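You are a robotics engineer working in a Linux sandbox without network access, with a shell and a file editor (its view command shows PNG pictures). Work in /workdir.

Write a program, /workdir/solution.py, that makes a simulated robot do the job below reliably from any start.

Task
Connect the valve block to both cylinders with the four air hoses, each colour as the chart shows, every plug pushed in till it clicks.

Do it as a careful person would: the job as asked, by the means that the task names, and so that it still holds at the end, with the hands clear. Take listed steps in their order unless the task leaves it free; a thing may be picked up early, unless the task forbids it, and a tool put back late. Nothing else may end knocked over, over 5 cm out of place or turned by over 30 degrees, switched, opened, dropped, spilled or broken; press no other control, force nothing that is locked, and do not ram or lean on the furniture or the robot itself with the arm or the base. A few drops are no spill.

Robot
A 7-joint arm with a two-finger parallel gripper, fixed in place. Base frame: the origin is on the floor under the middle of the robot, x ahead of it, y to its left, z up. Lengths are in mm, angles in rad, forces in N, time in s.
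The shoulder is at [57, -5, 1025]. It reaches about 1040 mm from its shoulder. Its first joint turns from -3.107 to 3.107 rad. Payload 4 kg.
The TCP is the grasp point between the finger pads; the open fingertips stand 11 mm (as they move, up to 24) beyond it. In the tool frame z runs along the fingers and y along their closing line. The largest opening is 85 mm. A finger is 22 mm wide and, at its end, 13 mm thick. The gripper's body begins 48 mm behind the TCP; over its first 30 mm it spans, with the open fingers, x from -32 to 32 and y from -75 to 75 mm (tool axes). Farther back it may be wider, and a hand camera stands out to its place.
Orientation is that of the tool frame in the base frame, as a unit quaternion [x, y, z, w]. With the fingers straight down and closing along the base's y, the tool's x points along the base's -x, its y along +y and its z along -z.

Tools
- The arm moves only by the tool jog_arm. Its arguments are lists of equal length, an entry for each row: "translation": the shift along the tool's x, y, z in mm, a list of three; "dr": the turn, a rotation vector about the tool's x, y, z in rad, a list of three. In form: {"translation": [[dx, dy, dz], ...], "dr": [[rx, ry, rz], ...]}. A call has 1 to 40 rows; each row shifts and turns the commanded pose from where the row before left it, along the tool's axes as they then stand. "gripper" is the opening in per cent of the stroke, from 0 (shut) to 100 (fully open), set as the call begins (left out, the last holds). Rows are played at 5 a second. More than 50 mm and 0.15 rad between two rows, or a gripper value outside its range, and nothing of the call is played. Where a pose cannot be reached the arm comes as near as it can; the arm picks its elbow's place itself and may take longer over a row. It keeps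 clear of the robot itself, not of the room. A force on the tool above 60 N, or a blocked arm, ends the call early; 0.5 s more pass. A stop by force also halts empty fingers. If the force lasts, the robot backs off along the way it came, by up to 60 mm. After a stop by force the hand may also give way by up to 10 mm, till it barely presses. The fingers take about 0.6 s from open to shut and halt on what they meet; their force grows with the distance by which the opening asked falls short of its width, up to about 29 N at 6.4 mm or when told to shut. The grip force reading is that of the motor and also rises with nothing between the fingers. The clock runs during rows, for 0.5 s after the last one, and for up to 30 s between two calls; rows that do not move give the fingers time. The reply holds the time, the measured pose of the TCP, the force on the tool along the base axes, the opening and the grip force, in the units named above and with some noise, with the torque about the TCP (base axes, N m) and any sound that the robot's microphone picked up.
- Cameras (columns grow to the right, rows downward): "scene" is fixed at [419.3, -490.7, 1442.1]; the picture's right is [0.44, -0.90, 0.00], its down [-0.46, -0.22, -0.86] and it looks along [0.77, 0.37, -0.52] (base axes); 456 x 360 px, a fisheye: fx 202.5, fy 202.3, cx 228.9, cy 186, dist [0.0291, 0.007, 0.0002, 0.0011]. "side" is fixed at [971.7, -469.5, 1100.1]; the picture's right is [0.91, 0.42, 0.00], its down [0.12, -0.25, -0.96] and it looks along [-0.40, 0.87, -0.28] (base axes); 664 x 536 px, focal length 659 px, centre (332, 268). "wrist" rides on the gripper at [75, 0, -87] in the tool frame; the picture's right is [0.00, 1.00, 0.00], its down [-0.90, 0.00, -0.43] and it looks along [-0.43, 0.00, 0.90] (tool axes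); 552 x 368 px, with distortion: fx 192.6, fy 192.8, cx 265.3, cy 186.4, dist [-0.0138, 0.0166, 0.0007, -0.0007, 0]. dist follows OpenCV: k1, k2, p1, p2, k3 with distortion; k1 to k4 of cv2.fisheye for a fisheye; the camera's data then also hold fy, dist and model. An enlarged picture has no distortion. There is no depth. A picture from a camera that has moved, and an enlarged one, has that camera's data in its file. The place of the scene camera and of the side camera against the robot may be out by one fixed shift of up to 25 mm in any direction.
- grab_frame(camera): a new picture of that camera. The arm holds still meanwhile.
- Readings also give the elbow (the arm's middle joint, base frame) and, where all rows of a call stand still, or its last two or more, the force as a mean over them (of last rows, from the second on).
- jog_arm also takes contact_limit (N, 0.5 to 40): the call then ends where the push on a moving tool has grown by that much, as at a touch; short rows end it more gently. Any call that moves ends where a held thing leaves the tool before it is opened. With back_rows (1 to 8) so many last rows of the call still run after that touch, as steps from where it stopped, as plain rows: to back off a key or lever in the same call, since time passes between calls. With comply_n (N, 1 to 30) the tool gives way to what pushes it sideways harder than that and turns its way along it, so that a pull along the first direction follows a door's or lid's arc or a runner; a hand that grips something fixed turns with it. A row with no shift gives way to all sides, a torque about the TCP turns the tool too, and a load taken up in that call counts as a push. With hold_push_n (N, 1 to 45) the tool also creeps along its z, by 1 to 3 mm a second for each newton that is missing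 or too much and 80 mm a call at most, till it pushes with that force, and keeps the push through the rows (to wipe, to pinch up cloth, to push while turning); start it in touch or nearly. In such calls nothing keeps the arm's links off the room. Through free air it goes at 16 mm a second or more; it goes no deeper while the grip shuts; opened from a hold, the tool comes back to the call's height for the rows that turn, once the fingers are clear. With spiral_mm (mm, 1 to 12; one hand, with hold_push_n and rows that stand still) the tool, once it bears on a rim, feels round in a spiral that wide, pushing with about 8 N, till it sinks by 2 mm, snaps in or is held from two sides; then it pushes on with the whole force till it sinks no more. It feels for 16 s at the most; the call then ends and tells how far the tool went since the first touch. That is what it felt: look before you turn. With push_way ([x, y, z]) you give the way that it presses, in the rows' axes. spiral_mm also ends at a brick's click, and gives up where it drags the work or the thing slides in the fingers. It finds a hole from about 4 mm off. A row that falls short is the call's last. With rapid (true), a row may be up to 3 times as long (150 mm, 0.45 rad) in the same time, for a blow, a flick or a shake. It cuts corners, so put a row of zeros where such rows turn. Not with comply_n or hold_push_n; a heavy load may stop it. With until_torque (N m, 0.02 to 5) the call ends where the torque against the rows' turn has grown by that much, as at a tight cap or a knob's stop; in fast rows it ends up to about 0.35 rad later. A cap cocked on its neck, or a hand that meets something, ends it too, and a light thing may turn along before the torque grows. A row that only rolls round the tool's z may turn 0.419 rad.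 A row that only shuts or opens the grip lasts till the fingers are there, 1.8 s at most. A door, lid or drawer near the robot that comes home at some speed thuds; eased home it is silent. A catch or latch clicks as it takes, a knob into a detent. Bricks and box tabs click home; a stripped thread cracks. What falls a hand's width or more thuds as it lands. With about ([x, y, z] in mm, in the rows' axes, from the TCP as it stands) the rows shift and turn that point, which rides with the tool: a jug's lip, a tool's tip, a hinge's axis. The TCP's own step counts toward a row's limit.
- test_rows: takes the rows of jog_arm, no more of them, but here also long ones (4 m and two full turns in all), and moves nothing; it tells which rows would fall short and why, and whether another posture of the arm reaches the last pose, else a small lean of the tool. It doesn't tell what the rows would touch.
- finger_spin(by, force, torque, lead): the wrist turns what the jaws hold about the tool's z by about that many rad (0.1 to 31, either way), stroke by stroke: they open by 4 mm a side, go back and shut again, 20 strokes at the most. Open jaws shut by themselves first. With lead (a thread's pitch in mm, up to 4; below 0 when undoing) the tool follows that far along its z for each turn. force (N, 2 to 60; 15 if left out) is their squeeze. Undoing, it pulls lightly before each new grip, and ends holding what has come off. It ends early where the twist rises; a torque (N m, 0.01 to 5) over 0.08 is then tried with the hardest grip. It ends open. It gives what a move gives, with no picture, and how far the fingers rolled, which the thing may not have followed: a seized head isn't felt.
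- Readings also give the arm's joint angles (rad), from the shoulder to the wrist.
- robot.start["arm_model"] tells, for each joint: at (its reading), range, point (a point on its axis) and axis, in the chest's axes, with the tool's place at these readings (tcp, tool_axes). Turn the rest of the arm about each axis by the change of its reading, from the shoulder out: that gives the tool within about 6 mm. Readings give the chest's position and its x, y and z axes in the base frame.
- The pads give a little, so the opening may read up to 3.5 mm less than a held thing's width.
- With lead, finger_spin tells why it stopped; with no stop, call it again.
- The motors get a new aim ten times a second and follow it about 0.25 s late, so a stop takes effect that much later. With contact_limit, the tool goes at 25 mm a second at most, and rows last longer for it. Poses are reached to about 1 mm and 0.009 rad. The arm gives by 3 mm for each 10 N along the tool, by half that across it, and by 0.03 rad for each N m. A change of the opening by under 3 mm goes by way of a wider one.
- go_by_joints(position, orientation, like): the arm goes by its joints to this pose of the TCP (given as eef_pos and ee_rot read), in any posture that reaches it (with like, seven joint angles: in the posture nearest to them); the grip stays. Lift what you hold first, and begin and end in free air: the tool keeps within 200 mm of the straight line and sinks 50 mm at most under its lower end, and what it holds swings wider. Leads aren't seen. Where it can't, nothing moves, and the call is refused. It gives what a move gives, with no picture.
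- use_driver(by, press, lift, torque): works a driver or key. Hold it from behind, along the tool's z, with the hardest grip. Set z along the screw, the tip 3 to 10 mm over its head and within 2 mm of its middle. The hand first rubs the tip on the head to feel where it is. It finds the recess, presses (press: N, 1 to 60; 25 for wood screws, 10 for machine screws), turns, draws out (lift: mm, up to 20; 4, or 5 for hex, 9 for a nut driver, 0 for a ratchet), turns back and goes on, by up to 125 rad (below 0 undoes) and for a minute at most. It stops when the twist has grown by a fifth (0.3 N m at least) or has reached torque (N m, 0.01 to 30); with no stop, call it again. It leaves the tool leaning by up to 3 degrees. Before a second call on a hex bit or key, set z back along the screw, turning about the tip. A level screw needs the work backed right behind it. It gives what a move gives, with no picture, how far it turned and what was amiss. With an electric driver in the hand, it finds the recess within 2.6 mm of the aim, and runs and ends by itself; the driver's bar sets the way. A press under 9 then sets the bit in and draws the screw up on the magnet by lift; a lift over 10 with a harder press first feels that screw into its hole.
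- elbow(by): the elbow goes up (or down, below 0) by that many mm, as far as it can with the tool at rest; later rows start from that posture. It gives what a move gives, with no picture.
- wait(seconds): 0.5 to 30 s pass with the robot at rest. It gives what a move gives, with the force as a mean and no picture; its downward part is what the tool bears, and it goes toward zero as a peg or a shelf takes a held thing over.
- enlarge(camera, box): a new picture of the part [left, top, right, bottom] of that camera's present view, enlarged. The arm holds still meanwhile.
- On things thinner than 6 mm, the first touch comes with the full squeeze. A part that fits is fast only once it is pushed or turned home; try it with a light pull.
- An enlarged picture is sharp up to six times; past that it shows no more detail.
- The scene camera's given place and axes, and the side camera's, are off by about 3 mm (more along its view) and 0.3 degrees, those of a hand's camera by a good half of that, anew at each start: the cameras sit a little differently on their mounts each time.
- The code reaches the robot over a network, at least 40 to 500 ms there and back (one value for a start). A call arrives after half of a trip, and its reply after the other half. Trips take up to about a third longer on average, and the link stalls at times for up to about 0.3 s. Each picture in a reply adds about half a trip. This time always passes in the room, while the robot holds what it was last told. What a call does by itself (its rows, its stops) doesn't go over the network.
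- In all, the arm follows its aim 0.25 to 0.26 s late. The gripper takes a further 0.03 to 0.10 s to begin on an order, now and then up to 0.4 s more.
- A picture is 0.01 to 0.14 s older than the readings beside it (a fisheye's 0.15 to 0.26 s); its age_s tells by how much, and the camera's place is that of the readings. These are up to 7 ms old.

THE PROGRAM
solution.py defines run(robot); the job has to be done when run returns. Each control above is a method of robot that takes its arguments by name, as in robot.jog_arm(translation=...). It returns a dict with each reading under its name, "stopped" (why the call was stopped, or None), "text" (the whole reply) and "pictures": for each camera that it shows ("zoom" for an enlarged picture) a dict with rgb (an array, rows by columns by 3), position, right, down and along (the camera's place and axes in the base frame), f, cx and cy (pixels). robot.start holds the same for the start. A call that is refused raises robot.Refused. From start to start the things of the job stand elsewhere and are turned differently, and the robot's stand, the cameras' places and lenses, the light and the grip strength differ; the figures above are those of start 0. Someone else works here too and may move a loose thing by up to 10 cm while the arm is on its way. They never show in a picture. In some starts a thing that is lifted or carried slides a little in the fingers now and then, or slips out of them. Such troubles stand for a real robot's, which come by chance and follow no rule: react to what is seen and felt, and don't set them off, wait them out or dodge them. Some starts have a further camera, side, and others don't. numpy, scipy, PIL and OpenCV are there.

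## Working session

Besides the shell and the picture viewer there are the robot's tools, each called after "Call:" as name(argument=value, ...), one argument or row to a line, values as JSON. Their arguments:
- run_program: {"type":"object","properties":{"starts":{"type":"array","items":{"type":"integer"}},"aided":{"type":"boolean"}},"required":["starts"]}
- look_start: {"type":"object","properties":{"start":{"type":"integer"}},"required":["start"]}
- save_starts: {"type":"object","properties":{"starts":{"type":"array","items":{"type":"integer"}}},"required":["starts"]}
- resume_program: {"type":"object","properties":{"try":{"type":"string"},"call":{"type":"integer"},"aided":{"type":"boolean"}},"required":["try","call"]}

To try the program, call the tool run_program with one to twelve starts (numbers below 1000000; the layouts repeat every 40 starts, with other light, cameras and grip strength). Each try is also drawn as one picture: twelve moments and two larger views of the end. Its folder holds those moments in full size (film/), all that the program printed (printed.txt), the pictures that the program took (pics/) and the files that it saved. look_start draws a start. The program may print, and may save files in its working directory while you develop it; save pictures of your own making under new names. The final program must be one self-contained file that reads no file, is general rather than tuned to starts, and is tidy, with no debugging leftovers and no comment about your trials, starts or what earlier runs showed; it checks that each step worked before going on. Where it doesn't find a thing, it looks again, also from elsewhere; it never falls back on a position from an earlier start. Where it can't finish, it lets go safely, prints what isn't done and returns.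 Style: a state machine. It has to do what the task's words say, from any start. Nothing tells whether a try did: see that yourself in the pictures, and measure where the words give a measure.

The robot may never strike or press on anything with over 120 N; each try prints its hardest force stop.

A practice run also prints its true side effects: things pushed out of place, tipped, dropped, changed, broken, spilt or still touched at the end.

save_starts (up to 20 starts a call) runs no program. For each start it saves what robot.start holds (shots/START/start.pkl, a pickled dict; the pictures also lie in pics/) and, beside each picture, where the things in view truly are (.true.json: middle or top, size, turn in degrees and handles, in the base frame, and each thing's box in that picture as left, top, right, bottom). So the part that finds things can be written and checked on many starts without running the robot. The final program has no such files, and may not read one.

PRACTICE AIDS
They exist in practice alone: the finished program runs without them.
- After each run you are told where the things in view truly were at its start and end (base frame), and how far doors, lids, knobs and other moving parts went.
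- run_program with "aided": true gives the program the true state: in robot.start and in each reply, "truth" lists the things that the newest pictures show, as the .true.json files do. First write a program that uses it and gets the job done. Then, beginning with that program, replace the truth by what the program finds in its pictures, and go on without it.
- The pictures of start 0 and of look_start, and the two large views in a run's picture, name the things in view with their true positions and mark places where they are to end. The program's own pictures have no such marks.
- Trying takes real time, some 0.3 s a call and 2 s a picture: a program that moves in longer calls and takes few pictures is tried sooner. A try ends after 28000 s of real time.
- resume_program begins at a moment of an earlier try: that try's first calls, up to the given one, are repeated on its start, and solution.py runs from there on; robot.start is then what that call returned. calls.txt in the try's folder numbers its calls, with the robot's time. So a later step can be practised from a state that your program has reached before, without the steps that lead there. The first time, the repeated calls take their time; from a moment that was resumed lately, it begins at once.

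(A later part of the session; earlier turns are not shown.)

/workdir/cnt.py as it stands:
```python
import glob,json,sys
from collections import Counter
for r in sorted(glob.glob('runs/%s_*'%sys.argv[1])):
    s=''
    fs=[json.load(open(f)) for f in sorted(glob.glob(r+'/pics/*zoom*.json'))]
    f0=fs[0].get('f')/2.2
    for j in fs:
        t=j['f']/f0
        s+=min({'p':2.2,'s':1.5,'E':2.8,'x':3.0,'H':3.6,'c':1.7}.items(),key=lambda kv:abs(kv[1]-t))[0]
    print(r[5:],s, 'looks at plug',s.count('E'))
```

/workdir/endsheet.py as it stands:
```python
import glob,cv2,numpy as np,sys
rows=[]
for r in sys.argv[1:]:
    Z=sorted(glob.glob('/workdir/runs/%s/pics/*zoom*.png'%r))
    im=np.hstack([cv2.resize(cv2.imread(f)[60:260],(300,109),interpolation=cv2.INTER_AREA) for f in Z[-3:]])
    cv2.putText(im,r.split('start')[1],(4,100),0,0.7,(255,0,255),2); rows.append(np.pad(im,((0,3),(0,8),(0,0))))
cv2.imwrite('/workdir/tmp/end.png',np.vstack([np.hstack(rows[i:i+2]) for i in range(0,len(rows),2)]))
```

View /workdir/tmp/a.png

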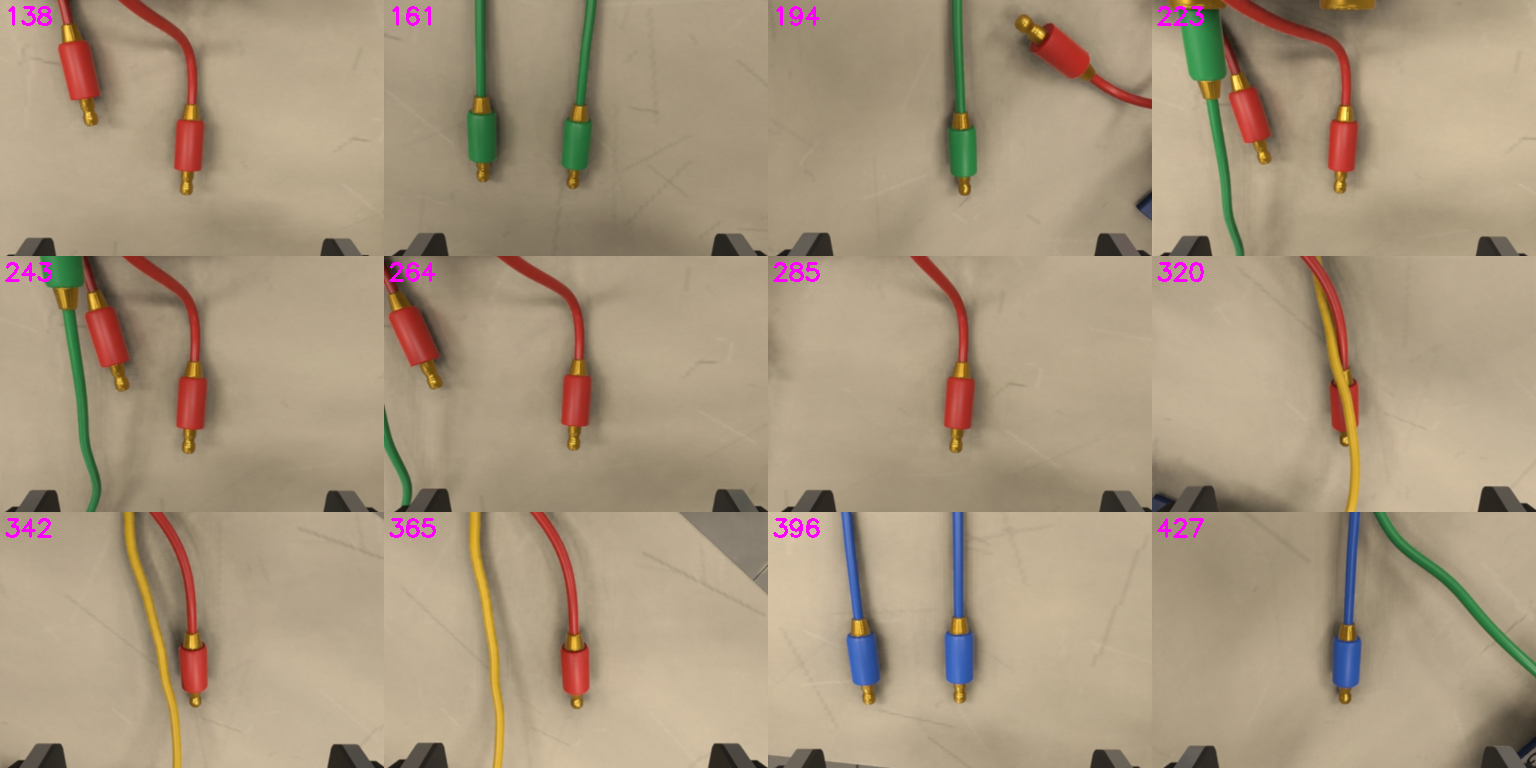

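Call:
run_program(
  starts=[2000,2002,2003,2004,2005,2006,2007,2008,2010,2011,2012,2015],
)

```text
start 2000: the program ran to its end; ended at 631 s after 281 calls; force stops 0; side effects: none; picture: runs/051_start2000/film.png
truly, at the start (base frame, mm): red air hose middle [706.0, 123.0, 743.0]; red plug middle [609.0, 32.0, 747.0], turned -31.0 degrees; red plug middle [652.0, 7.0, 747.0], turned -31.0 degrees; blue air hose middle [234.0, 604.0, 743.0]; blue plug middle [106.0, 580.0, 747.0], turned -68.0 degrees; blue plug middle [125.0, 533.0, 747.0], turned -68.0 degrees; yellow air hose middle [384.0, 630.0, 743.0]; yellow plug middle [273.0, 564.0, 747.0], turned -50.0 degrees; yellow plug middle [305.0, 526.0, 747.0], turned -47.0 degrees; green air hose middle [924.0, 119.0, 743.0]; green plug middle [799.0, 83.0, 747.0], turned -63.0 degrees; green plug middle [821.0, 38.0, 747.0], turned -63.0 degrees
truly, at the end (base frame, mm): red air hose middle [361.0, 367.0, 761.0]; red plug middle [488.0, 416.0, 780.0], turned 135.0 degrees; red plug middle [423.0, 482.0, 780.0], turned 135.0 degrees; blue air hose middle [525.0, 221.0, 765.0]; blue plug middle [691.0, 214.0, 780.0], turned 135.0 degrees; blue plug middle [521.0, 384.0, 780.0], turned 135.0 degrees; yellow air hose middle [390.0, 358.0, 758.0]; yellow plug middle [554.0, 352.0, 780.0], turned 135.0 degrees; yellow plug middle [383.0, 522.0, 780.0], turned 135.0 degrees; green air hose middle [528.0, 200.0, 758.0]; green plug middle [652.0, 253.0, 780.0], turned 135.0 degrees; green plug middle [586.0, 319.0, 780.0], turned 135.0 degrees; hose chart middle [822.0, 510.0, 873.0], turned -33.0 degrees
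All four hoses are connected as the chart shows.

start 2002: the program ran to its end; ended at 623 s after 268 calls; force stops 0; side effects: none; picture: runs/051_start2002/film.png
truly, at the start (base frame, mm): red air hose middle [681.0, 31.0, 743.0]; red plug middle [565.0, -26.0, 747.0], turned -56.0 degrees; red plug middle [593.0, -68.0, 747.0], turned -56.0 degrees; blue air hose middle [283.0, 656.0, 743.0]; blue plug middle [156.0, 630.0, 747.0], turned -68.0 degrees; blue plug middle [175.0, 584.0, 747.0], turned -68.0 degrees; yellow air hose middle [291.0, 530.0, 743.0]; yellow plug middle [180.0, 467.0, 747.0], turned -55.0 degrees; yellow plug middle [209.0, 426.0, 747.0], turned -55.0 degrees; green air hose middle [852.0, 66.0, 743.0]; green plug middle [729.0, 22.0, 747.0], turned -60.0 degrees; green plug middle [755.0, -21.0, 747.0], turned -60.0 degrees
truly, at the end (base frame, mm): red air hose middle [303.0, 284.0, 760.0]; red plug middle [418.0, 346.0, 780.0], turned 135.0 degrees; red plug middle [352.0, 412.0, 780.0], turned 135.0 degrees; blue air hose middle [454.0, 150.0, 763.0]; blue plug middle [621.0, 143.0, 780.0], turned 135.0 degrees; blue plug middle [450.0, 313.0, 780.0], turned 135.0 degrees; yellow air hose middle [322.0, 285.0, 760.0]; yellow plug middle [483.0, 281.0, 780.0], turned 134.0 degrees; yellow plug middle [312.0, 451.0, 780.0], turned 135.0 degrees; green air hose middle [459.0, 129.0, 758.0]; green plug middle [581.0, 183.0, 780.0], turned 135.0 degrees; green plug middle [515.0, 248.0, 780.0], turned 135.0 degrees; hose chart middle [636.0, 521.0, 873.0], turned -39.0 degrees
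All four hoses are connected as the chart shows.

start 2003: the program ran to its end; ended at 622 s after 286 calls; force stops 0; side effects: none; picture: runs/051_start2003/film.png
truly, at the start (base frame, mm): red air hose middle [486.0, 335.0, 743.0]; red plug middle [449.0, 210.0, 747.0], turned -6.0 degrees; red plug middle [498.0, 205.0, 747.0], turned -6.0 degrees; blue air hose middle [92.0, 783.0, 743.0]; blue plug middle [-13.0, 705.0, 747.0], turned -43.0 degrees; blue plug middle [24.0, 671.0, 747.0], turned -43.0 degrees; yellow air hose middle [254.0, 672.0, 743.0]; yellow plug middle [249.0, 601.0, 747.0], turned -55.0 degrees; yellow plug middle [278.0, 560.0, 747.0], turned -55.0 degrees; green air hose middle [797.0, 174.0, 743.0]; green plug middle [687.0, 105.0, 747.0], turned -47.0 degrees; green plug middle [721.0, 68.0, 747.0], turned -47.0 degrees
truly, at the end (base frame, mm): red air hose middle [260.0, 468.0, 761.0]; red plug middle [382.0, 522.0, 780.0], turned 135.0 degrees; red plug middle [317.0, 588.0, 780.0], turned 135.0 degrees; blue air hose middle [419.0, 327.0, 763.0]; blue plug middle [585.0, 320.0, 780.0], turned 135.0 degrees; blue plug middle [415.0, 490.0, 780.0], turned 135.0 degrees; yellow air hose middle [305.0, 457.0, 760.0]; yellow plug middle [447.0, 458.0, 780.0], turned 134.0 degrees; yellow plug middle [277.0, 628.0, 780.0], turned 135.0 degrees; green air hose middle [424.0, 304.0, 758.0]; green plug middle [546.0, 359.0, 780.0], turned 135.0 degrees; green plug middle [480.0, 425.0, 780.0], turned 135.0 degrees
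All four hoses are connected as the chart shows.

start 2004: the program ran to its end; ended at 630 s after 295 calls; force stops 0; side effects: none; picture: runs/051_start2004/film.png
truly, at the start (base frame, mm): red air hose middle [644.0, 212.0, 743.0]; red plug middle [551.0, 116.0, 747.0], turned -19.0 degrees; red plug middle [598.0, 99.0, 747.0], turned -19.0 degrees; blue air hose middle [105.0, 636.0, 743.0]; blue plug middle [-21.0, 611.0, 747.0], turned -64.0 degrees; blue plug middle [-6.0, 564.0, 747.0], turned -71.0 degrees; yellow air hose middle [185.0, 657.0, 745.0]; yellow plug middle [71.0, 603.0, 747.0], turned -56.0 degrees; yellow plug middle [87.0, 571.0, 747.0], turned -56.0 degrees; green air hose middle [838.0, 81.0, 743.0]; green plug middle [714.0, 42.0, 747.0], turned -62.0 degrees; green plug middle [737.0, -2.0, 747.0], turned -62.0 degrees
truly, at the end (base frame, mm): red air hose middle [213.0, 376.0, 761.0]; red plug middle [346.0, 416.0, 780.0], turned 135.0 degrees; red plug middle [281.0, 482.0, 780.0], turned 135.0 degrees; blue air hose middle [384.0, 220.0, 759.0]; blue plug middle [550.0, 214.0, 780.0], turned 135.0 degrees; blue plug middle [379.0, 383.0, 780.0], turned 136.0 degrees; yellow air hose middle [249.0, 357.0, 761.0]; yellow plug middle [412.0, 351.0, 780.0], turned 135.0 degrees; yellow plug middle [242.0, 522.0, 780.0], turned 135.0 degrees; green air hose middle [386.0, 201.0, 760.0]; green plug middle [510.0, 253.0, 780.0], turned 135.0 degrees; green plug middle [445.0, 319.0, 780.0], turned 135.0 degrees; hose chart middle [665.0, 453.0, 873.0], turned -43.0 degrees
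All four hoses are connected as the chart shows.

start 2005: the program ran to its end; ended at 540 s after 259 calls; force stops 0; side effects: none; picture: runs/051_start2005/film.png
truly, at the start (base frame, mm): red air hose middle [570.0, 177.0, 743.0]; red plug middle [445.0, 132.0, 747.0], turned -35.0 degrees; red plug middle [486.0, 103.0, 747.0], turned -35.0 degrees; blue air hose middle [72.0, 717.0, 743.0]; blue plug middle [-32.0, 638.0, 747.0], turned -42.0 degrees; blue plug middle [5.0, 605.0, 747.0], turned -42.0 degrees; yellow air hose middle [183.0, 633.0, 743.0]; yellow plug middle [75.0, 560.0, 747.0], turned -45.0 degrees; yellow plug middle [111.0, 525.0, 747.0], turned -45.0 degrees; green air hose middle [718.0, 112.0, 743.0]; green plug middle [603.0, 50.0, 747.0], turned -51.0 degrees; green plug middle [634.0, 11.0, 747.0], turned -51.0 degrees
truly, at the end (base frame, mm): red air hose middle [208.0, 390.0, 762.0]; red plug middle [347.0, 417.0, 780.0], turned 135.0 degrees; red plug middle [281.0, 482.0, 780.0], turned 135.0 degrees; blue air hose middle [383.0, 221.0, 764.0]; blue plug middle [549.0, 213.0, 780.0], turned 135.0 degrees; blue plug middle [380.0, 384.0, 780.0], turned 135.0 degrees; yellow air hose middle [248.0, 358.0, 759.0]; yellow plug middle [412.0, 351.0, 780.0], turned 135.0 degrees; yellow plug middle [242.0, 522.0, 780.0], turned 135.0 degrees; green air hose middle [388.0, 199.0, 758.0]; green plug middle [510.0, 253.0, 780.0], turned 135.0 degrees; green plug middle [445.0, 319.0, 780.0], turned 135.0 degrees; hose chart middle [671.0, 515.0, 873.0], turned -55.0 degrees
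All four hoses are connected as the chart shows.

start 2006: the program ran to its end; ended at 635 s after 273 calls; force stops 0; side effects: none; picture: runs/051_start2006/film.png
truly, at the start (base frame, mm): red air hose middle [681.0, 70.0, 743.0]; red plug middle [550.0, 64.0, 747.0], turned -76.0 degrees; red plug middle [562.0, 16.0, 747.0], turned -76.0 degrees; blue air hose middle [199.0, 758.0, 743.0]; blue plug middle [73.0, 729.0, 747.0], turned -66.0 degrees; blue plug middle [93.0, 683.0, 747.0], turned -66.0 degrees; yellow air hose middle [257.0, 623.0, 743.0]; yellow plug middle [203.0, 522.0, 747.0], turned -39.0 degrees; yellow plug middle [241.0, 491.0, 747.0], turned -39.0 degrees; green air hose middle [800.0, 161.0, 744.0]; green plug middle [674.0, 125.0, 747.0], turned -63.0 degrees; green plug middle [700.0, 76.0, 748.0], turned -63.0 degrees
truly, at the end (base frame, mm): red air hose middle [260.0, 397.0, 761.0]; red plug middle [382.0, 452.0, 780.0], turned 135.0 degrees; red plug middle [316.0, 517.0, 780.0], turned 135.0 degrees; blue air hose middle [418.0, 256.0, 764.0]; blue plug middle [585.0, 249.0, 780.0], turned 134.0 degrees; blue plug middle [415.0, 419.0, 780.0], turned 135.0 degrees; yellow air hose middle [296.0, 389.0, 760.0]; yellow plug middle [447.0, 387.0, 780.0], turned 135.0 degrees; yellow plug middle [277.0, 557.0, 780.0], turned 135.0 degrees; green air hose middle [423.0, 235.0, 759.0]; green plug middle [546.0, 288.0, 780.0], turned 135.0 degrees; green plug middle [480.0, 354.0, 780.0], turned 135.0 degrees; hose chart middle [617.0, 554.0, 873.0], turned -50.0 degrees
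All four hoses are connected as the chart shows.

start 2007: the program ran to its end; ended at 603 s after 284 calls; force stops 0; side effects: none; picture: runs/051_start2007/film.png
truly, at the start (base frame, mm): red air hose middle [780.0, 153.0, 743.0]; red plug middle [681.0, 69.0, 747.0], turned -39.0 degrees; red plug middle [720.0, 38.0, 747.0], turned -39.0 degrees; blue air hose middle [102.0, 607.0, 743.0]; blue plug middle [-7.0, 536.0, 747.0], turned -46.0 degrees; blue plug middle [27.0, 500.0, 747.0], turned -46.0 degrees; yellow air hose middle [244.0, 560.0, 743.0]; yellow plug middle [126.0, 521.0, 747.0], turned -70.0 degrees; yellow plug middle [143.0, 474.0, 747.0], turned -70.0 degrees; green air hose middle [698.0, 30.0, 745.0]; green plug middle [610.0, -69.0, 747.0], turned -25.0 degrees; green plug middle [655.0, -90.0, 747.0], turned -25.0 degrees; hose chart middle [633.0, 486.0, 873.0], turned -52.0 degrees
truly, at the end (base frame, mm): red air hose middle [265.0, 322.0, 760.0]; red plug middle [382.0, 381.0, 780.0], turned 135.0 degrees; red plug middle [317.0, 447.0, 780.0], turned 135.0 degrees; blue air hose middle [418.0, 186.0, 764.0]; blue plug middle [585.0, 178.0, 780.0], turned 135.0 degrees; blue plug middle [415.0, 349.0, 780.0], turned 135.0 degrees; yellow air hose middle [287.0, 320.0, 759.0]; yellow plug middle [447.0, 316.0, 780.0], turned 134.0 degrees; yellow plug middle [277.0, 486.0, 780.0], turned 135.0 degrees; green air hose middle [417.0, 171.0, 758.0]; green plug middle [546.0, 218.0, 780.0], turned 135.0 degrees; green plug middle [480.0, 283.0, 780.0], turned 135.0 degrees; hose chart middle [633.0, 486.0, 873.0], turned -52.0 degrees
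All four hoses are connected as the chart shows.

start 2008: the program ran to its end; ended at 571 s after 257 calls; force stops 0; side effects: none; picture: runs/051_start2008/film.png
truly, at the start (base frame, mm): red air hose middle [488.0, -314.0, 743.0]; red plug middle [359.0, -295.0, 747.0], turned -87.0 degrees; red plug middle [362.0, -345.0, 747.0], turned -87.0 degrees; blue air hose middle [554.0, 486.0, 743.0]; blue plug middle [425.0, 474.0, 747.0], turned -73.0 degrees; blue plug middle [439.0, 426.0, 747.0], turned -73.0 degrees; yellow air hose middle [457.0, 296.0, 743.0]; yellow plug middle [329.0, 272.0, 747.0], turned -68.0 degrees; yellow plug middle [348.0, 225.0, 747.0], turned -68.0 degrees; green air hose middle [510.0, -460.0, 743.0]; green plug middle [383.0, -435.0, 747.0], turned -90.0 degrees; green plug middle [382.0, -485.0, 747.0], turned -90.0 degrees; hose chart middle [772.0, -18.0, 873.0], turned -93.0 degrees
truly, at the end (base frame, mm): red air hose middle [365.0, 98.0, 761.0]; red plug middle [490.0, 49.0, 780.0], turned 90.0 degrees; red plug middle [490.0, 142.0, 780.0], turned 90.0 degrees; blue air hose middle [377.0, -115.0, 764.0]; blue plug middle [490.0, -238.0, 780.0], turned 90.0 degrees; blue plug middle [490.0, 3.0, 780.0], turned 90.0 degrees; yellow air hose middle [379.0, 78.0, 759.0]; yellow plug middle [489.0, -43.0, 780.0], turned 89.0 degrees; yellow plug middle [490.0, 198.0, 780.0], turned 90.0 degrees; green air hose middle [365.0, -133.0, 758.0]; green plug middle [490.0, -182.0, 780.0], turned 90.0 degrees; green plug middle [490.0, -89.0, 780.0], turned 90.0 degrees; hose chart middle [772.0, -18.0, 873.0], turned -93.0 degrees
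All four hoses are connected as the chart shows.

start 2010: the program ran to its end; ended at 585 s after 249 calls; force stops 0; side effects: none; picture: runs/051_start2010/film.png
truly, at the start (base frame, mm): red air hose middle [621.0, 154.0, 743.0]; red plug middle [506.0, 111.0, 747.0], turned -15.0 degrees; red plug middle [555.0, 98.0, 747.0], turned -15.0 degrees; blue air hose middle [171.0, 747.0, 743.0]; blue plug middle [89.0, 646.0, 747.0], turned -28.0 degrees; blue plug middle [134.0, 622.0, 748.0], turned -28.0 degrees; yellow air hose middle [113.0, 579.0, 743.0]; yellow plug middle [54.0, 464.0, 747.0], turned -16.0 degrees; yellow plug middle [102.0, 450.0, 747.0], turned -16.0 degrees; green air hose middle [824.0, 124.0, 743.0]; green plug middle [740.0, 24.0, 747.0], turned -29.0 degrees; green plug middle [784.0, 0.0, 747.0], turned -29.0 degrees
truly, at the end (base frame, mm): red air hose middle [285.0, 422.0, 772.0]; red plug middle [316.0, 447.0, 781.0], turned 135.0 degrees; red plug middle [382.0, 381.0, 780.0], turned 134.0 degrees; blue air hose middle [418.0, 185.0, 764.0]; blue plug middle [585.0, 178.0, 780.0], turned 135.0 degrees; blue plug middle [415.0, 349.0, 780.0], turned 135.0 degrees; yellow air hose middle [286.0, 321.0, 758.0]; yellow plug middle [447.0, 316.0, 780.0], turned 135.0 degrees; yellow plug middle [277.0, 486.0, 780.0], turned 136.0 degrees; green air hose middle [423.0, 164.0, 758.0]; green plug middle [546.0, 218.0, 780.0], turned 135.0 degrees; green plug middle [480.0, 284.0, 780.0], turned 135.0 degrees
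All four hoses are connected as the chart shows.

start 2011: the program ran to its end; ended at 729 s after 303 calls; force stops 0; side effects: none; picture: runs/051_start2011/film.png
truly, at the start (base frame, mm): red air hose middle [474.0, -241.0, 743.0]; red plug middle [347.0, -200.0, 747.0], turned -83.0 degrees; red plug middle [352.0, -249.0, 747.0], turned -83.0 degrees; blue air hose middle [467.0, 520.0, 743.0]; blue plug middle [344.0, 475.0, 747.0], turned -59.0 degrees; blue plug middle [370.0, 432.0, 747.0], turned -59.0 degrees; yellow air hose middle [607.0, 313.0, 745.0]; yellow plug middle [483.0, 342.0, 747.0], turned -96.0 degrees; yellow plug middle [477.0, 293.0, 748.0], turned -96.0 degrees; green air hose middle [461.0, -386.0, 743.0]; green plug middle [331.0, -374.0, 747.0], turned -84.0 degrees; green plug middle [336.0, -424.0, 747.0], turned -84.0 degrees
truly, at the end (base frame, mm): red air hose middle [368.0, 167.0, 761.0]; red plug middle [490.0, 99.0, 780.0], turned 90.0 degrees; red plug middle [490.0, 192.0, 780.0], turned 90.0 degrees; blue air hose middle [377.0, -66.0, 763.0]; blue plug middle [490.0, -188.0, 780.0], turned 90.0 degrees; blue plug middle [490.0, 53.0, 780.0], turned 90.0 degrees; yellow air hose middle [379.0, 126.0, 759.0]; yellow plug middle [490.0, 7.0, 780.0], turned 90.0 degrees; yellow plug middle [490.0, 248.0, 780.0], turned 90.0 degrees; green air hose middle [365.0, -83.0, 758.0]; green plug middle [490.0, -132.0, 780.0], turned 90.0 degrees; green plug middle [490.0, -39.0, 780.0], turned 90.0 degrees
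All four hoses are connected as the chart shows.

start 2012: the program ran to its end; ended at 563 s after 255 calls; force stops 0; side effects: none; picture: runs/051_start2012/film.png
truly, at the start (base frame, mm): red air hose middle [587.0, 251.0, 743.0]; red plug middle [453.0, 260.0, 747.0], turned -68.0 degrees; red plug middle [471.0, 214.0, 747.0], turned -68.0 degrees; blue air hose middle [107.0, 763.0, 743.0]; blue plug middle [4.0, 683.0, 747.0], turned -42.0 degrees; blue plug middle [41.0, 650.0, 747.0], turned -42.0 degrees; yellow air hose middle [220.0, 622.0, 743.0]; yellow plug middle [176.0, 553.0, 747.0], turned -71.0 degrees; yellow plug middle [191.0, 506.0, 747.0], turned -71.0 degrees; green air hose middle [700.0, 115.0, 743.0]; green plug middle [592.0, 42.0, 747.0], turned -45.0 degrees; green plug middle [627.0, 7.0, 747.0], turned -45.0 degrees
truly, at the end (base frame, mm): red air hose middle [211.0, 452.0, 761.0]; red plug middle [347.0, 487.0, 780.0], turned 135.0 degrees; red plug middle [281.0, 553.0, 780.0], turned 135.0 degrees; blue air hose middle [383.0, 292.0, 764.0]; blue plug middle [550.0, 284.0, 780.0], turned 135.0 degrees; blue plug middle [379.0, 455.0, 780.0], turned 135.0 degrees; yellow air hose middle [265.0, 424.0, 760.0]; yellow plug middle [412.0, 422.0, 780.0], turned 134.0 degrees; yellow plug middle [242.0, 593.0, 780.0], turned 135.0 degrees; green air hose middle [388.0, 270.0, 758.0]; green plug middle [510.0, 324.0, 780.0], turned 135.0 degrees; green plug middle [445.0, 390.0, 780.0], turned 135.0 degrees; hose chart middle [534.0, 645.0, 873.0], turned -46.0 degrees
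All four hoses are connected as the chart shows.

start 2015: the program ran to its end; ended at 658 s after 292 calls; force stops 0; side effects: none; picture: runs/051_start2015/film.png
truly, at the start (base frame, mm): red air hose middle [452.0, -282.0, 743.0]; red plug middle [331.0, -226.0, 747.0], turned -91.0 degrees; red plug middle [330.0, -276.0, 747.0], turned -91.0 degrees; blue air hose middle [494.0, 422.0, 743.0]; blue plug middle [364.0, 432.0, 747.0], turned -83.0 degrees; blue plug middle [370.0, 382.0, 747.0], turned -83.0 degrees; yellow air hose middle [529.0, 273.0, 744.0]; yellow plug middle [471.0, 218.0, 747.0], turned -96.0 degrees; yellow plug middle [465.0, 169.0, 747.0], turned -97.0 degrees; green air hose middle [556.0, -452.0, 743.0]; green plug middle [436.0, -402.0, 747.0], turned -102.0 degrees; green plug middle [426.0, -451.0, 747.0], turned -102.0 degrees; hose chart middle [708.0, -6.0, 873.0], turned -97.0 degrees
truly, at the end (base frame, mm): red air hose middle [367.0, 113.0, 760.0]; red plug middle [490.0, 49.0, 780.0], turned 90.0 degrees; red plug middle [490.0, 142.0, 780.0], turned 90.0 degrees; blue air hose middle [377.0, -116.0, 763.0]; blue plug middle [488.0, -238.0, 780.0], turned 90.0 degrees; blue plug middle [490.0, 3.0, 780.0], turned 90.0 degrees; yellow air hose middle [398.0, 51.0, 761.0]; yellow plug middle [490.0, -43.0, 780.0], turned 89.0 degrees; yellow plug middle [490.0, 198.0, 780.0], turned 90.0 degrees; green air hose middle [365.0, -134.0, 758.0]; green plug middle [490.0, -182.0, 780.0], turned 90.0 degrees; green plug middle [490.0, -89.0, 780.0], turned 90.0 degrees; hose chart middle [708.0, -6.0, 873.0], turned -97.0 degrees
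All four hoses are connected as the chart shows.
```

```bash
cd /workdir; python3 cnt.py 051; python3 endsheet.py $(ls runs | grep ^051_)
```

```text
051_start2000 ppppsssxxxxEHHsEHsEHsEHsEsEHsEHsEHsEHHxxx looks at plug 9
051_start2002 ppppsssxxxxEHHsEHHsxxEHsEHsEHsEHHsEHsEHHxxx looks at plug 8
051_start2003 ppppsssxxxEsxxxxEHHsEHHsEHHsEHsEHHsEHHsEHHsEHHxxx looks at plug 9
051_start2004 ppppsssxxxxEHHsEHsxxEsxxEHHHsEHHsEHHHsEHHsEHsEHHxxx looks at plug 9
051_start2005 ppppsssxxxxEHsEHsEHsEHsEHsEHsEHHsEHHxxx looks at plug 8
051_start2006 ppppsssxxxxEHHsEHsxxEHHsEHsEHsEHsEHHsEHHxxx looks at plug 8
051_start2007 ppppsssxxxxEHHsEHHsxxEHHHsEHsEHHsEHsEHHsEHxxx looks at plug 8
051_start2008 ppppsssxxxxEHHsEHHsEHsEHsEHsEHsEHsEHHxxx looks at plug 8
051_start2010 ppppsssxxxxEHsEHsEHsEHHsEHHsEHsEHsEHHxxx looks at plug 8
051_start2011 ppppsssxxxxEHHsEHsEHsEHsEHxxsEHsEHsEHHxxx looks at plug 8
051_start2012 ppppsssxxxxEHsEHHsEHHsEHsEHsEHsEHsEHHxxx looks at plug 8
051_start2015 ppppsssxxxxEsxxxxEHHsEHsEHsEHsEHsEHsEHHsEHxxx looks at plug 9
```

View /workdir/tmp/end.png

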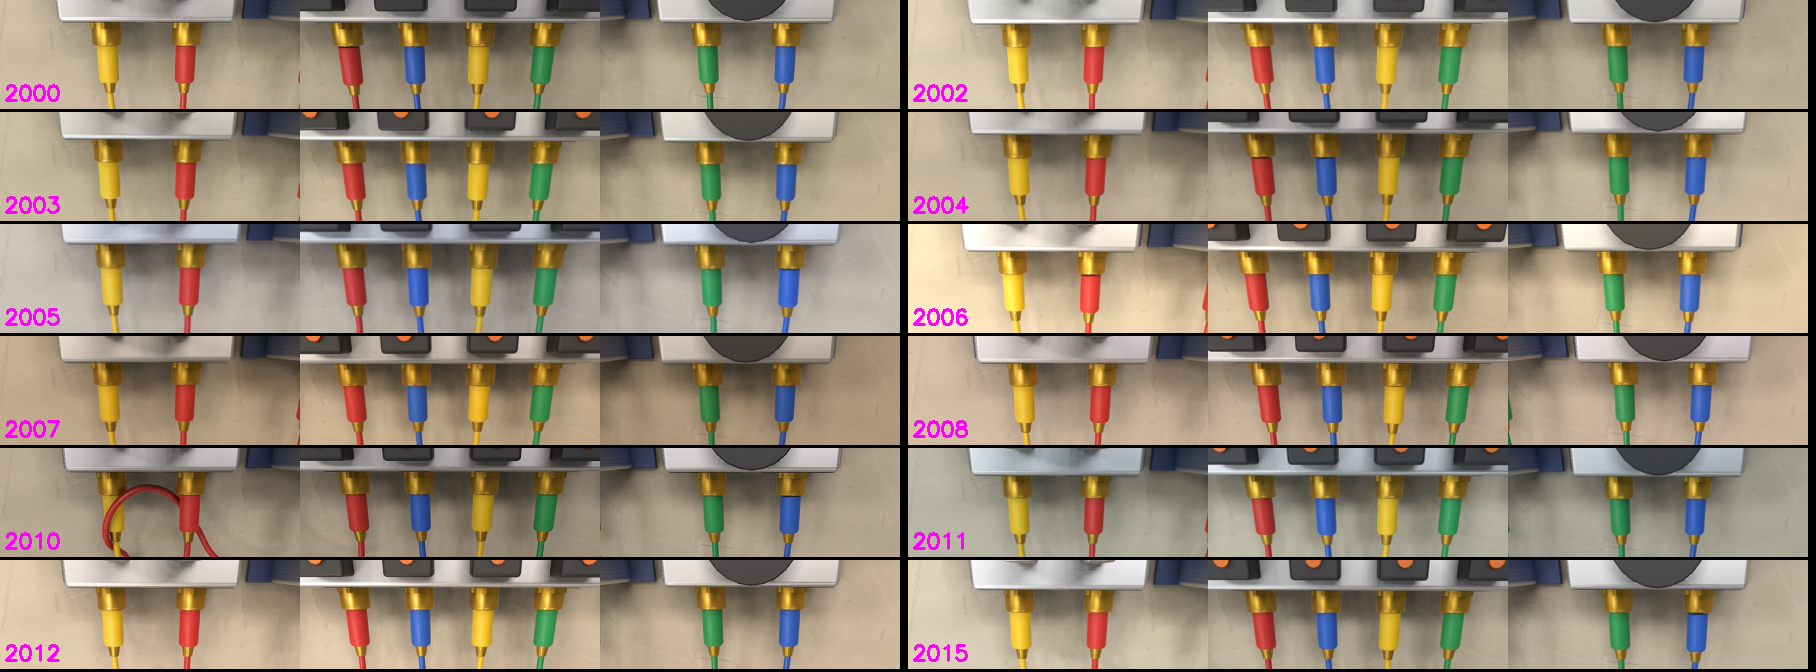

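Call:
run_program(
  starts=[2016,2017,2018,2020,2023,2024,2027,2028,2030,2032,2034,2035],
)

```text
start 2016: the program ran to its end; ended at 645 s after 273 calls; force stops 0; side effects: none; picture: runs/052_start2016/film.png
truly, at the start (base frame, mm): red air hose middle [570.0, 198.0, 743.0]; red plug middle [455.0, 139.0, 747.0], turned -21.0 degrees; red plug middle [501.0, 121.0, 747.0], turned -21.0 degrees; blue air hose middle [198.0, 738.0, 743.0]; blue plug middle [84.0, 673.0, 747.0], turned -50.0 degrees; blue plug middle [117.0, 635.0, 747.0], turned -50.0 degrees; yellow air hose middle [188.0, 588.0, 743.0]; yellow plug middle [69.0, 564.0, 747.0], turned -81.0 degrees; yellow plug middle [77.0, 515.0, 747.0], turned -81.0 degrees; green air hose middle [729.0, 53.0, 743.0]; green plug middle [599.0, 62.0, 747.0], turned -83.0 degrees; green plug middle [605.0, 13.0, 747.0], turned -83.0 degrees
truly, at the end (base frame, mm): red air hose middle [242.0, 433.0, 760.0]; red plug middle [382.0, 452.0, 780.0], turned 135.0 degrees; red plug middle [317.0, 518.0, 780.0], turned 135.0 degrees; blue air hose middle [418.0, 257.0, 765.0]; blue plug middle [585.0, 249.0, 780.0], turned 135.0 degrees; blue plug middle [415.0, 419.0, 780.0], turned 135.0 degrees; yellow air hose middle [289.0, 390.0, 758.0]; yellow plug middle [447.0, 387.0, 780.0], turned 135.0 degrees; yellow plug middle [277.0, 557.0, 780.0], turned 135.0 degrees; green air hose middle [422.0, 235.0, 758.0]; green plug middle [546.0, 289.0, 780.0], turned 135.0 degrees; green plug middle [480.0, 354.0, 780.0], turned 135.0 degrees; hose chart middle [642.0, 589.0, 873.0], turned -53.0 degrees
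All four hoses are connected as the chart shows.

start 2017: the program ran to its end; ended at 610 s after 280 calls; force stops 0; side effects: none; picture: runs/052_start2017/film.png
truly, at the start (base frame, mm): red air hose middle [531.0, -363.0, 743.0]; red plug middle [443.0, -263.0, 747.0], turned -113.0 degrees; red plug middle [423.0, -309.0, 747.0], turned -113.0 degrees; blue air hose middle [558.0, 345.0, 743.0]; blue plug middle [453.0, 422.0, 747.0], turned -115.0 degrees; blue plug middle [432.0, 377.0, 747.0], turned -115.0 degrees; yellow air hose middle [604.0, 211.0, 743.0]; yellow plug middle [500.0, 289.0, 747.0], turned -116.0 degrees; yellow plug middle [478.0, 244.0, 747.0], turned -116.0 degrees; green air hose middle [574.0, -500.0, 743.0]; green plug middle [444.0, -487.0, 747.0], turned -85.0 degrees; green plug middle [449.0, -537.0, 747.0], turned -85.0 degrees; hose chart middle [783.0, -170.0, 873.0], turned -107.0 degrees
truly, at the end (base frame, mm): red air hose middle [370.0, 71.0, 762.0]; red plug middle [490.0, -1.0, 780.0], turned 90.0 degrees; red plug middle [490.0, 92.0, 780.0], turned 90.0 degrees; blue air hose middle [377.0, -166.0, 764.0]; blue plug middle [490.0, -288.0, 780.0], turned 90.0 degrees; blue plug middle [490.0, -47.0, 780.0], turned 90.0 degrees; yellow air hose middle [379.0, 28.0, 759.0]; yellow plug middle [490.0, -93.0, 780.0], turned 89.0 degrees; yellow plug middle [490.0, 148.0, 780.0], turned 90.0 degrees; green air hose middle [365.0, -184.0, 758.0]; green plug middle [490.0, -232.0, 780.0], turned 90.0 degrees; green plug middle [490.0, -139.0, 780.0], turned 90.0 degrees; hose chart middle [783.0, -170.0, 873.0], turned -107.0 degrees
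All four hoses are connected as the chart shows.

start 2018: the program ran to its end; ended at 577 s after 273 calls; force stops 0; side effects: none; picture: runs/052_start2018/film.png
truly, at the start (base frame, mm): red air hose middle [760.0, 151.0, 743.0]; red plug middle [633.0, 196.0, 747.0], turned -100.0 degrees; red plug middle [632.0, 128.0, 747.0], turned -91.0 degrees; blue air hose middle [103.0, 715.0, 743.0]; blue plug middle [28.0, 608.0, 747.0], turned -24.0 degrees; blue plug middle [74.0, 588.0, 747.0], turned -24.0 degrees; yellow air hose middle [253.0, 653.0, 743.0]; yellow plug middle [226.0, 540.0, 747.0], turned -20.0 degrees; yellow plug middle [273.0, 523.0, 747.0], turned -20.0 degrees; green air hose middle [767.0, 169.0, 747.0]; green plug middle [669.0, 82.0, 748.0], turned -42.0 degrees; green plug middle [708.0, 53.0, 748.0], turned -36.0 degrees
truly, at the end (base frame, mm): red air hose middle [268.0, 399.0, 762.0]; red plug middle [316.0, 517.0, 780.0], turned 135.0 degrees; red plug middle [382.0, 452.0, 780.0], turned 135.0 degrees; blue air hose middle [419.0, 256.0, 764.0]; blue plug middle [585.0, 249.0, 780.0], turned 135.0 degrees; blue plug middle [415.0, 419.0, 780.0], turned 135.0 degrees; yellow air hose middle [296.0, 389.0, 760.0]; yellow plug middle [447.0, 387.0, 780.0], turned 134.0 degrees; yellow plug middle [277.0, 557.0, 780.0], turned 135.0 degrees; green air hose middle [423.0, 235.0, 758.0]; green plug middle [546.0, 289.0, 780.0], turned 135.0 degrees; green plug middle [480.0, 354.0, 780.0], turned 135.0 degrees
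All four hoses are connected as the chart shows.

start 2020: the program ran to its end; ended at 723 s after 308 calls; force stops 0; side effects: none; picture: runs/052_start2020/film.png
truly, at the start (base frame, mm): red air hose middle [468.0, -255.0, 745.0]; red plug middle [387.0, -168.0, 747.0], turned -70.0 degrees; red plug middle [403.0, -215.0, 747.0], turned -70.0 degrees; blue air hose middle [421.0, 470.0, 743.0]; blue plug middle [290.0, 471.0, 747.0], turned -80.0 degrees; blue plug middle [299.0, 422.0, 747.0], turned -80.0 degrees; yellow air hose middle [506.0, 317.0, 743.0]; yellow plug middle [409.0, 305.0, 747.0], turned -112.0 degrees; yellow plug middle [391.0, 258.0, 747.0], turned -112.0 degrees; green air hose middle [423.0, -290.0, 743.0]; green plug middle [296.0, -248.0, 747.0], turned -76.0 degrees; green plug middle [308.0, -296.0, 747.0], turned -76.0 degrees; hose chart middle [713.0, 110.0, 873.0], turned -106.0 degrees
truly, at the end (base frame, mm): red air hose middle [359.0, 215.0, 762.0]; red plug middle [440.0, 99.0, 780.0], turned 90.0 degrees; red plug middle [440.0, 192.0, 780.0], turned 90.0 degrees; blue air hose middle [327.0, -66.0, 763.0]; blue plug middle [439.0, -188.0, 780.0], turned 90.0 degrees; blue plug middle [440.0, 53.0, 780.0], turned 90.0 degrees; yellow air hose middle [344.0, 104.0, 760.0]; yellow plug middle [440.0, 7.0, 780.0], turned 89.0 degrees; yellow plug middle [440.0, 248.0, 780.0], turned 90.0 degrees; green air hose middle [324.0, -50.0, 759.0]; green plug middle [440.0, -132.0, 780.0], turned 90.0 degrees; green plug middle [440.0, -39.0, 780.0], turned 90.0 degrees
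All four hoses are connected as the chart shows.

start 2023: the program ran to its end; ended at 763 s after 391 calls; force stops 0; side effects: none; picture: runs/052_start2023/film.png
truly, at the start (base frame, mm): red air hose middle [646.0, 162.0, 743.0]; red plug middle [515.0, 185.0, 747.0], turned -74.0 degrees; red plug middle [529.0, 137.0, 747.0], turned -74.0 degrees; blue air hose middle [241.0, 687.0, 745.0]; blue plug middle [122.0, 656.0, 749.0], turned 98.0 degrees; blue plug middle [129.0, 625.0, 747.0], turned 123.0 degrees; yellow air hose middle [225.0, 585.0, 743.0]; yellow plug middle [109.0, 525.0, 747.0], turned -54.0 degrees; yellow plug middle [140.0, 486.0, 747.0], turned -52.0 degrees; green air hose middle [626.0, 71.0, 743.0]; green plug middle [522.0, -12.0, 747.0], turned -17.0 degrees; green plug middle [569.0, -27.0, 747.0], turned -17.0 degrees; hose chart middle [592.0, 545.0, 873.0], turned -46.0 degrees
truly, at the end (base frame, mm): red air hose middle [265.0, 333.0, 761.0]; red plug middle [317.0, 447.0, 780.0], turned 135.0 degrees; red plug middle [382.0, 381.0, 780.0], turned 135.0 degrees; blue air hose middle [435.0, 198.0, 769.0]; blue plug middle [585.0, 178.0, 780.0], turned -45.0 degrees; blue plug middle [415.0, 349.0, 780.0], turned -45.0 degrees; yellow air hose middle [282.0, 323.0, 760.0]; yellow plug middle [447.0, 316.0, 780.0], turned 134.0 degrees; yellow plug middle [276.0, 486.0, 780.0], turned 135.0 degrees; green air hose middle [405.0, 199.0, 757.0]; green plug middle [546.0, 218.0, 780.0], turned 135.0 degrees; green plug middle [480.0, 284.0, 780.0], turned 135.0 degrees; hose chart middle [592.0, 545.0, 873.0], turned -46.0 degrees
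All four hoses are connected as the chart shows.

start 2024: the program ran to its end; ended at 656 s after 288 calls; force stops 0; side effects: none; picture: runs/052_start2024/film.png
truly, at the start (base frame, mm): red air hose middle [778.0, 50.0, 743.0]; red plug middle [648.0, 43.0, 747.0], turned -76.0 degrees; red plug middle [660.0, -5.0, 747.0], turned -76.0 degrees; blue air hose middle [141.0, 711.0, 741.0]; blue plug middle [98.0, 588.0, 747.0], turned -8.0 degrees; blue plug middle [148.0, 581.0, 747.0], turned -8.0 degrees; yellow air hose middle [320.0, 579.0, 743.0]; yellow plug middle [218.0, 499.0, 747.0], turned -41.0 degrees; yellow plug middle [255.0, 467.0, 747.0], turned -41.0 degrees; green air hose middle [934.0, 19.0, 743.0]; green plug middle [803.0, 16.0, 747.0], turned -78.0 degrees; green plug middle [814.0, -33.0, 747.0], turned -78.0 degrees
truly, at the end (base frame, mm): red air hose middle [365.0, 364.0, 759.0]; red plug middle [488.0, 417.0, 780.0], turned 135.0 degrees; red plug middle [423.0, 482.0, 780.0], turned 135.0 degrees; blue air hose middle [524.0, 220.0, 765.0]; blue plug middle [691.0, 214.0, 780.0], turned 135.0 degrees; blue plug middle [520.0, 383.0, 780.0], turned 135.0 degrees; yellow air hose middle [390.0, 358.0, 758.0]; yellow plug middle [553.0, 352.0, 780.0], turned 135.0 degrees; yellow plug middle [383.0, 522.0, 780.0], turned 135.0 degrees; green air hose middle [527.0, 201.0, 759.0]; green plug middle [652.0, 253.0, 780.0], turned 135.0 degrees; green plug middle [586.0, 319.0, 780.0], turned 135.0 degrees; hose chart middle [740.0, 564.0, 873.0], turned -37.0 degrees
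All four hoses are connected as the chart shows.

start 2027: the program ran to its end; ended at 651 s after 300 calls; force stops 0; side effects: none; picture: runs/052_start2027/film.png
truly, at the start (base frame, mm): red air hose middle [748.0, 206.0, 744.0]; red plug middle [662.0, 113.0, 748.0], turned -31.0 degrees; red plug middle [698.0, 84.0, 747.0], turned -33.0 degrees; blue air hose middle [56.0, 741.0, 743.0]; blue plug middle [-10.0, 628.0, 747.0], turned -19.0 degrees; blue plug middle [38.0, 612.0, 747.0], turned -19.0 degrees; yellow air hose middle [288.0, 682.0, 743.0]; yellow plug middle [197.0, 614.0, 747.0], turned -66.0 degrees; yellow plug middle [217.0, 568.0, 747.0], turned -66.0 degrees; green air hose middle [645.0, 119.0, 743.0]; green plug middle [519.0, 85.0, 747.0], turned -64.0 degrees; green plug middle [541.0, 40.0, 747.0], turned -64.0 degrees
truly, at the end (base frame, mm): red air hose middle [259.0, 398.0, 761.0]; red plug middle [383.0, 452.0, 780.0], turned 135.0 degrees; red plug middle [317.0, 518.0, 780.0], turned 135.0 degrees; blue air hose middle [418.0, 255.0, 762.0]; blue plug middle [585.0, 249.0, 780.0], turned 135.0 degrees; blue plug middle [414.0, 418.0, 780.0], turned 135.0 degrees; yellow air hose middle [296.0, 386.0, 759.0]; yellow plug middle [447.0, 387.0, 780.0], turned 134.0 degrees; yellow plug middle [277.0, 557.0, 780.0], turned 136.0 degrees; green air hose middle [423.0, 234.0, 757.0]; green plug middle [546.0, 288.0, 780.0], turned 135.0 degrees; green plug middle [480.0, 354.0, 780.0], turned 135.0 degrees
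All four hoses are connected as the chart shows.

start 2028: the program ran to its end; ended at 738 s after 356 calls; force stops 0; side effects: none; picture: runs/052_start2028/film.png
truly, at the start (base frame, mm): red air hose middle [507.0, -339.0, 743.0]; red plug middle [426.0, -253.0, 747.0], turned -73.0 degrees; red plug middle [441.0, -300.0, 747.0], turned -73.0 degrees; blue air hose middle [585.0, 274.0, 743.0]; blue plug middle [496.0, 370.0, 747.0], turned -126.0 degrees; blue plug middle [467.0, 330.0, 747.0], turned -126.0 degrees; yellow air hose middle [514.0, 90.0, 800.0]; yellow plug middle [449.0, 175.0, 747.0], turned -114.0 degrees; yellow plug middle [428.0, 129.0, 747.0], turned -114.0 degrees; green air hose middle [625.0, -513.0, 743.0]; green plug middle [498.0, -481.0, 747.0], turned -93.0 degrees; green plug middle [496.0, -531.0, 747.0], turned -93.0 degrees; hose chart middle [783.0, -202.0, 873.0], turned -93.0 degrees
truly, at the end (base frame, mm): red air hose middle [402.0, 110.0, 763.0]; red plug middle [490.0, -1.0, 780.0], turned 90.0 degrees; red plug middle [490.0, 92.0, 780.0], turned 90.0 degrees; blue air hose middle [377.0, -163.0, 765.0]; blue plug middle [490.0, -288.0, 780.0], turned 90.0 degrees; blue plug middle [489.0, -47.0, 780.0], turned 90.0 degrees; yellow air hose middle [387.0, 42.0, 766.0]; yellow plug middle [489.0, -93.0, 779.0], turned 90.0 degrees; yellow plug middle [490.0, 148.0, 780.0], turned 90.0 degrees; green air hose middle [365.0, -182.0, 757.0]; green plug middle [489.0, -232.0, 779.0], turned 90.0 degrees; green plug middle [490.0, -139.0, 780.0], turned 90.0 degrees; hose chart middle [783.0, -202.0, 873.0], turned -93.0 degrees
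All four hoses are connected as the chart shows.

start 2030: the program ran to its end; ended at 701 s after 308 calls; force stops 0; side effects: none; picture: runs/052_start2030/film.png
truly, at the start (base frame, mm): red air hose middle [615.0, 305.0, 743.0]; red plug middle [509.0, 320.0, 747.0], turned -25.0 degrees; red plug middle [555.0, 299.0, 747.0], turned -25.0 degrees; blue air hose middle [144.0, 725.0, 743.0]; blue plug middle [18.0, 693.0, 747.0], turned -66.0 degrees; blue plug middle [36.0, 656.0, 747.0], turned -67.0 degrees; yellow air hose middle [205.0, 625.0, 743.0]; yellow plug middle [127.0, 524.0, 747.0], turned -27.0 degrees; yellow plug middle [169.0, 497.0, 747.0], turned -25.0 degrees; green air hose middle [755.0, 195.0, 743.0]; green plug middle [640.0, 132.0, 747.0], turned -50.0 degrees; green plug middle [672.0, 94.0, 747.0], turned -50.0 degrees
truly, at the end (base frame, mm): red air hose middle [328.0, 566.0, 782.0]; red plug middle [382.0, 523.0, 780.0], turned -45.0 degrees; red plug middle [316.0, 588.0, 780.0], turned 135.0 degrees; blue air hose middle [419.0, 327.0, 762.0]; blue plug middle [585.0, 320.0, 780.0], turned 135.0 degrees; blue plug middle [415.0, 490.0, 780.0], turned 135.0 degrees; yellow air hose middle [284.0, 465.0, 759.0]; yellow plug middle [447.0, 457.0, 780.0], turned 135.0 degrees; yellow plug middle [277.0, 628.0, 780.0], turned 136.0 degrees; green air hose middle [424.0, 305.0, 758.0]; green plug middle [546.0, 359.0, 780.0], turned 135.0 degrees; green plug middle [480.0, 425.0, 780.0], turned 135.0 degrees; hose chart middle [683.0, 587.0, 873.0], turned -55.0 degrees
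All four hoses are connected as the chart shows.

start 2032: the program ran to its end; ended at 573 s after 264 calls; force stops 0; side effects: none; picture: runs/052_start2032/film.png
truly, at the start (base frame, mm): red air hose middle [688.0, 133.0, 743.0]; red plug middle [563.0, 97.0, 747.0], turned -63.0 degrees; red plug middle [586.0, 52.0, 747.0], turned -63.0 degrees; blue air hose middle [180.0, 763.0, 743.0]; blue plug middle [98.0, 662.0, 747.0], turned -28.0 degrees; blue plug middle [142.0, 638.0, 747.0], turned -28.0 degrees; yellow air hose middle [193.0, 516.0, 743.0]; yellow plug middle [73.0, 476.0, 747.0], turned -68.0 degrees; yellow plug middle [92.0, 430.0, 747.0], turned -68.0 degrees; green air hose middle [654.0, 35.0, 743.0]; green plug middle [535.0, -18.0, 747.0], turned -55.0 degrees; green plug middle [564.0, -59.0, 747.0], turned -55.0 degrees
truly, at the end (base frame, mm): red air hose middle [264.0, 323.0, 760.0]; red plug middle [382.0, 381.0, 780.0], turned 135.0 degrees; red plug middle [317.0, 447.0, 780.0], turned 136.0 degrees; blue air hose middle [418.0, 186.0, 763.0]; blue plug middle [585.0, 178.0, 780.0], turned 135.0 degrees; blue plug middle [415.0, 349.0, 780.0], turned 135.0 degrees; yellow air hose middle [287.0, 320.0, 759.0]; yellow plug middle [447.0, 316.0, 780.0], turned 134.0 degrees; yellow plug middle [277.0, 486.0, 780.0], turned 135.0 degrees; green air hose middle [423.0, 164.0, 757.0]; green plug middle [546.0, 218.0, 780.0], turned 135.0 degrees; green plug middle [479.0, 283.0, 780.0], turned 135.0 degrees; hose chart middle [674.0, 459.0, 873.0], turned -49.0 degrees
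All four hoses are connected as the chart shows.

start 2034: the program ran to its end; ended at 671 s after 309 calls; force stops 0; side effects: none; picture: runs/052_start2034/film.png
truly, at the start (base frame, mm): red air hose middle [566.0, -261.0, 743.0]; red plug middle [437.0, -234.0, 747.0], turned -89.0 degrees; red plug middle [438.0, -284.0, 747.0], turned -89.0 degrees; blue air hose middle [572.0, 379.0, 743.0]; blue plug middle [468.0, 458.0, 747.0], turned -116.0 degrees; blue plug middle [446.0, 413.0, 747.0], turned -116.0 degrees; yellow air hose middle [433.0, 299.0, 743.0]; yellow plug middle [316.0, 347.0, 747.0], turned -102.0 degrees; yellow plug middle [306.0, 298.0, 747.0], turned -102.0 degrees; green air hose middle [473.0, -318.0, 743.0]; green plug middle [347.0, -279.0, 747.0], turned -90.0 degrees; green plug middle [346.0, -329.0, 747.0], turned -90.0 degrees; hose chart middle [803.0, -25.0, 873.0], turned -91.0 degrees
truly, at the end (base frame, mm): red air hose middle [365.0, 145.0, 760.0]; red plug middle [490.0, 99.0, 780.0], turned 90.0 degrees; red plug middle [490.0, 192.0, 780.0], turned 90.0 degrees; blue air hose middle [377.0, -65.0, 764.0]; blue plug middle [490.0, -188.0, 780.0], turned 90.0 degrees; blue plug middle [490.0, 53.0, 780.0], turned 90.0 degrees; yellow air hose middle [378.0, 127.0, 757.0]; yellow plug middle [490.0, 7.0, 780.0], turned 90.0 degrees; yellow plug middle [490.0, 248.0, 780.0], turned 90.0 degrees; green air hose middle [366.0, -73.0, 758.0]; green plug middle [490.0, -132.0, 780.0], turned 90.0 degrees; green plug middle [489.0, -39.0, 780.0], turned 90.0 degrees; hose chart middle [803.0, -25.0, 873.0], turned -91.0 degrees
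All four hoses are connected as the chart shows.

start 2035: the program ran to its end; ended at 619 s after 264 calls; force stops 0; side effects: none; picture: runs/052_start2035/film.png
truly, at the start (base frame, mm): red air hose middle [538.0, -374.0, 743.0]; red plug middle [435.0, -292.0, 747.0], turned -113.0 degrees; red plug middle [415.0, -338.0, 747.0], turned -113.0 degrees; blue air hose middle [509.0, 350.0, 743.0]; blue plug middle [393.0, 410.0, 747.0], turned -107.0 degrees; blue plug middle [379.0, 362.0, 747.0], turned -107.0 degrees; yellow air hose middle [480.0, 204.0, 743.0]; yellow plug middle [356.0, 185.0, 747.0], turned -78.0 degrees; yellow plug middle [366.0, 136.0, 747.0], turned -78.0 degrees; green air hose middle [446.0, -539.0, 743.0]; green plug middle [359.0, -442.0, 747.0], turned -127.0 degrees; green plug middle [329.0, -482.0, 747.0], turned -127.0 degrees
truly, at the end (base frame, mm): red air hose middle [365.0, 54.0, 762.0]; red plug middle [490.0, -1.0, 780.0], turned 90.0 degrees; red plug middle [490.0, 92.0, 780.0], turned 90.0 degrees; blue air hose middle [377.0, -166.0, 764.0]; blue plug middle [490.0, -288.0, 780.0], turned 90.0 degrees; blue plug middle [490.0, -47.0, 780.0], turned 90.0 degrees; yellow air hose middle [379.0, 24.0, 759.0]; yellow plug middle [490.0, -93.0, 780.0], turned 90.0 degrees; yellow plug middle [490.0, 148.0, 780.0], turned 91.0 degrees; green air hose middle [365.0, -184.0, 758.0]; green plug middle [490.0, -232.0, 780.0], turned 90.0 degrees; green plug middle [490.0, -139.0, 780.0], turned 90.0 degrees; hose chart middle [743.0, -80.0, 873.0], turned -82.0 degrees
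All four hoses are connected as the chart shows.
```

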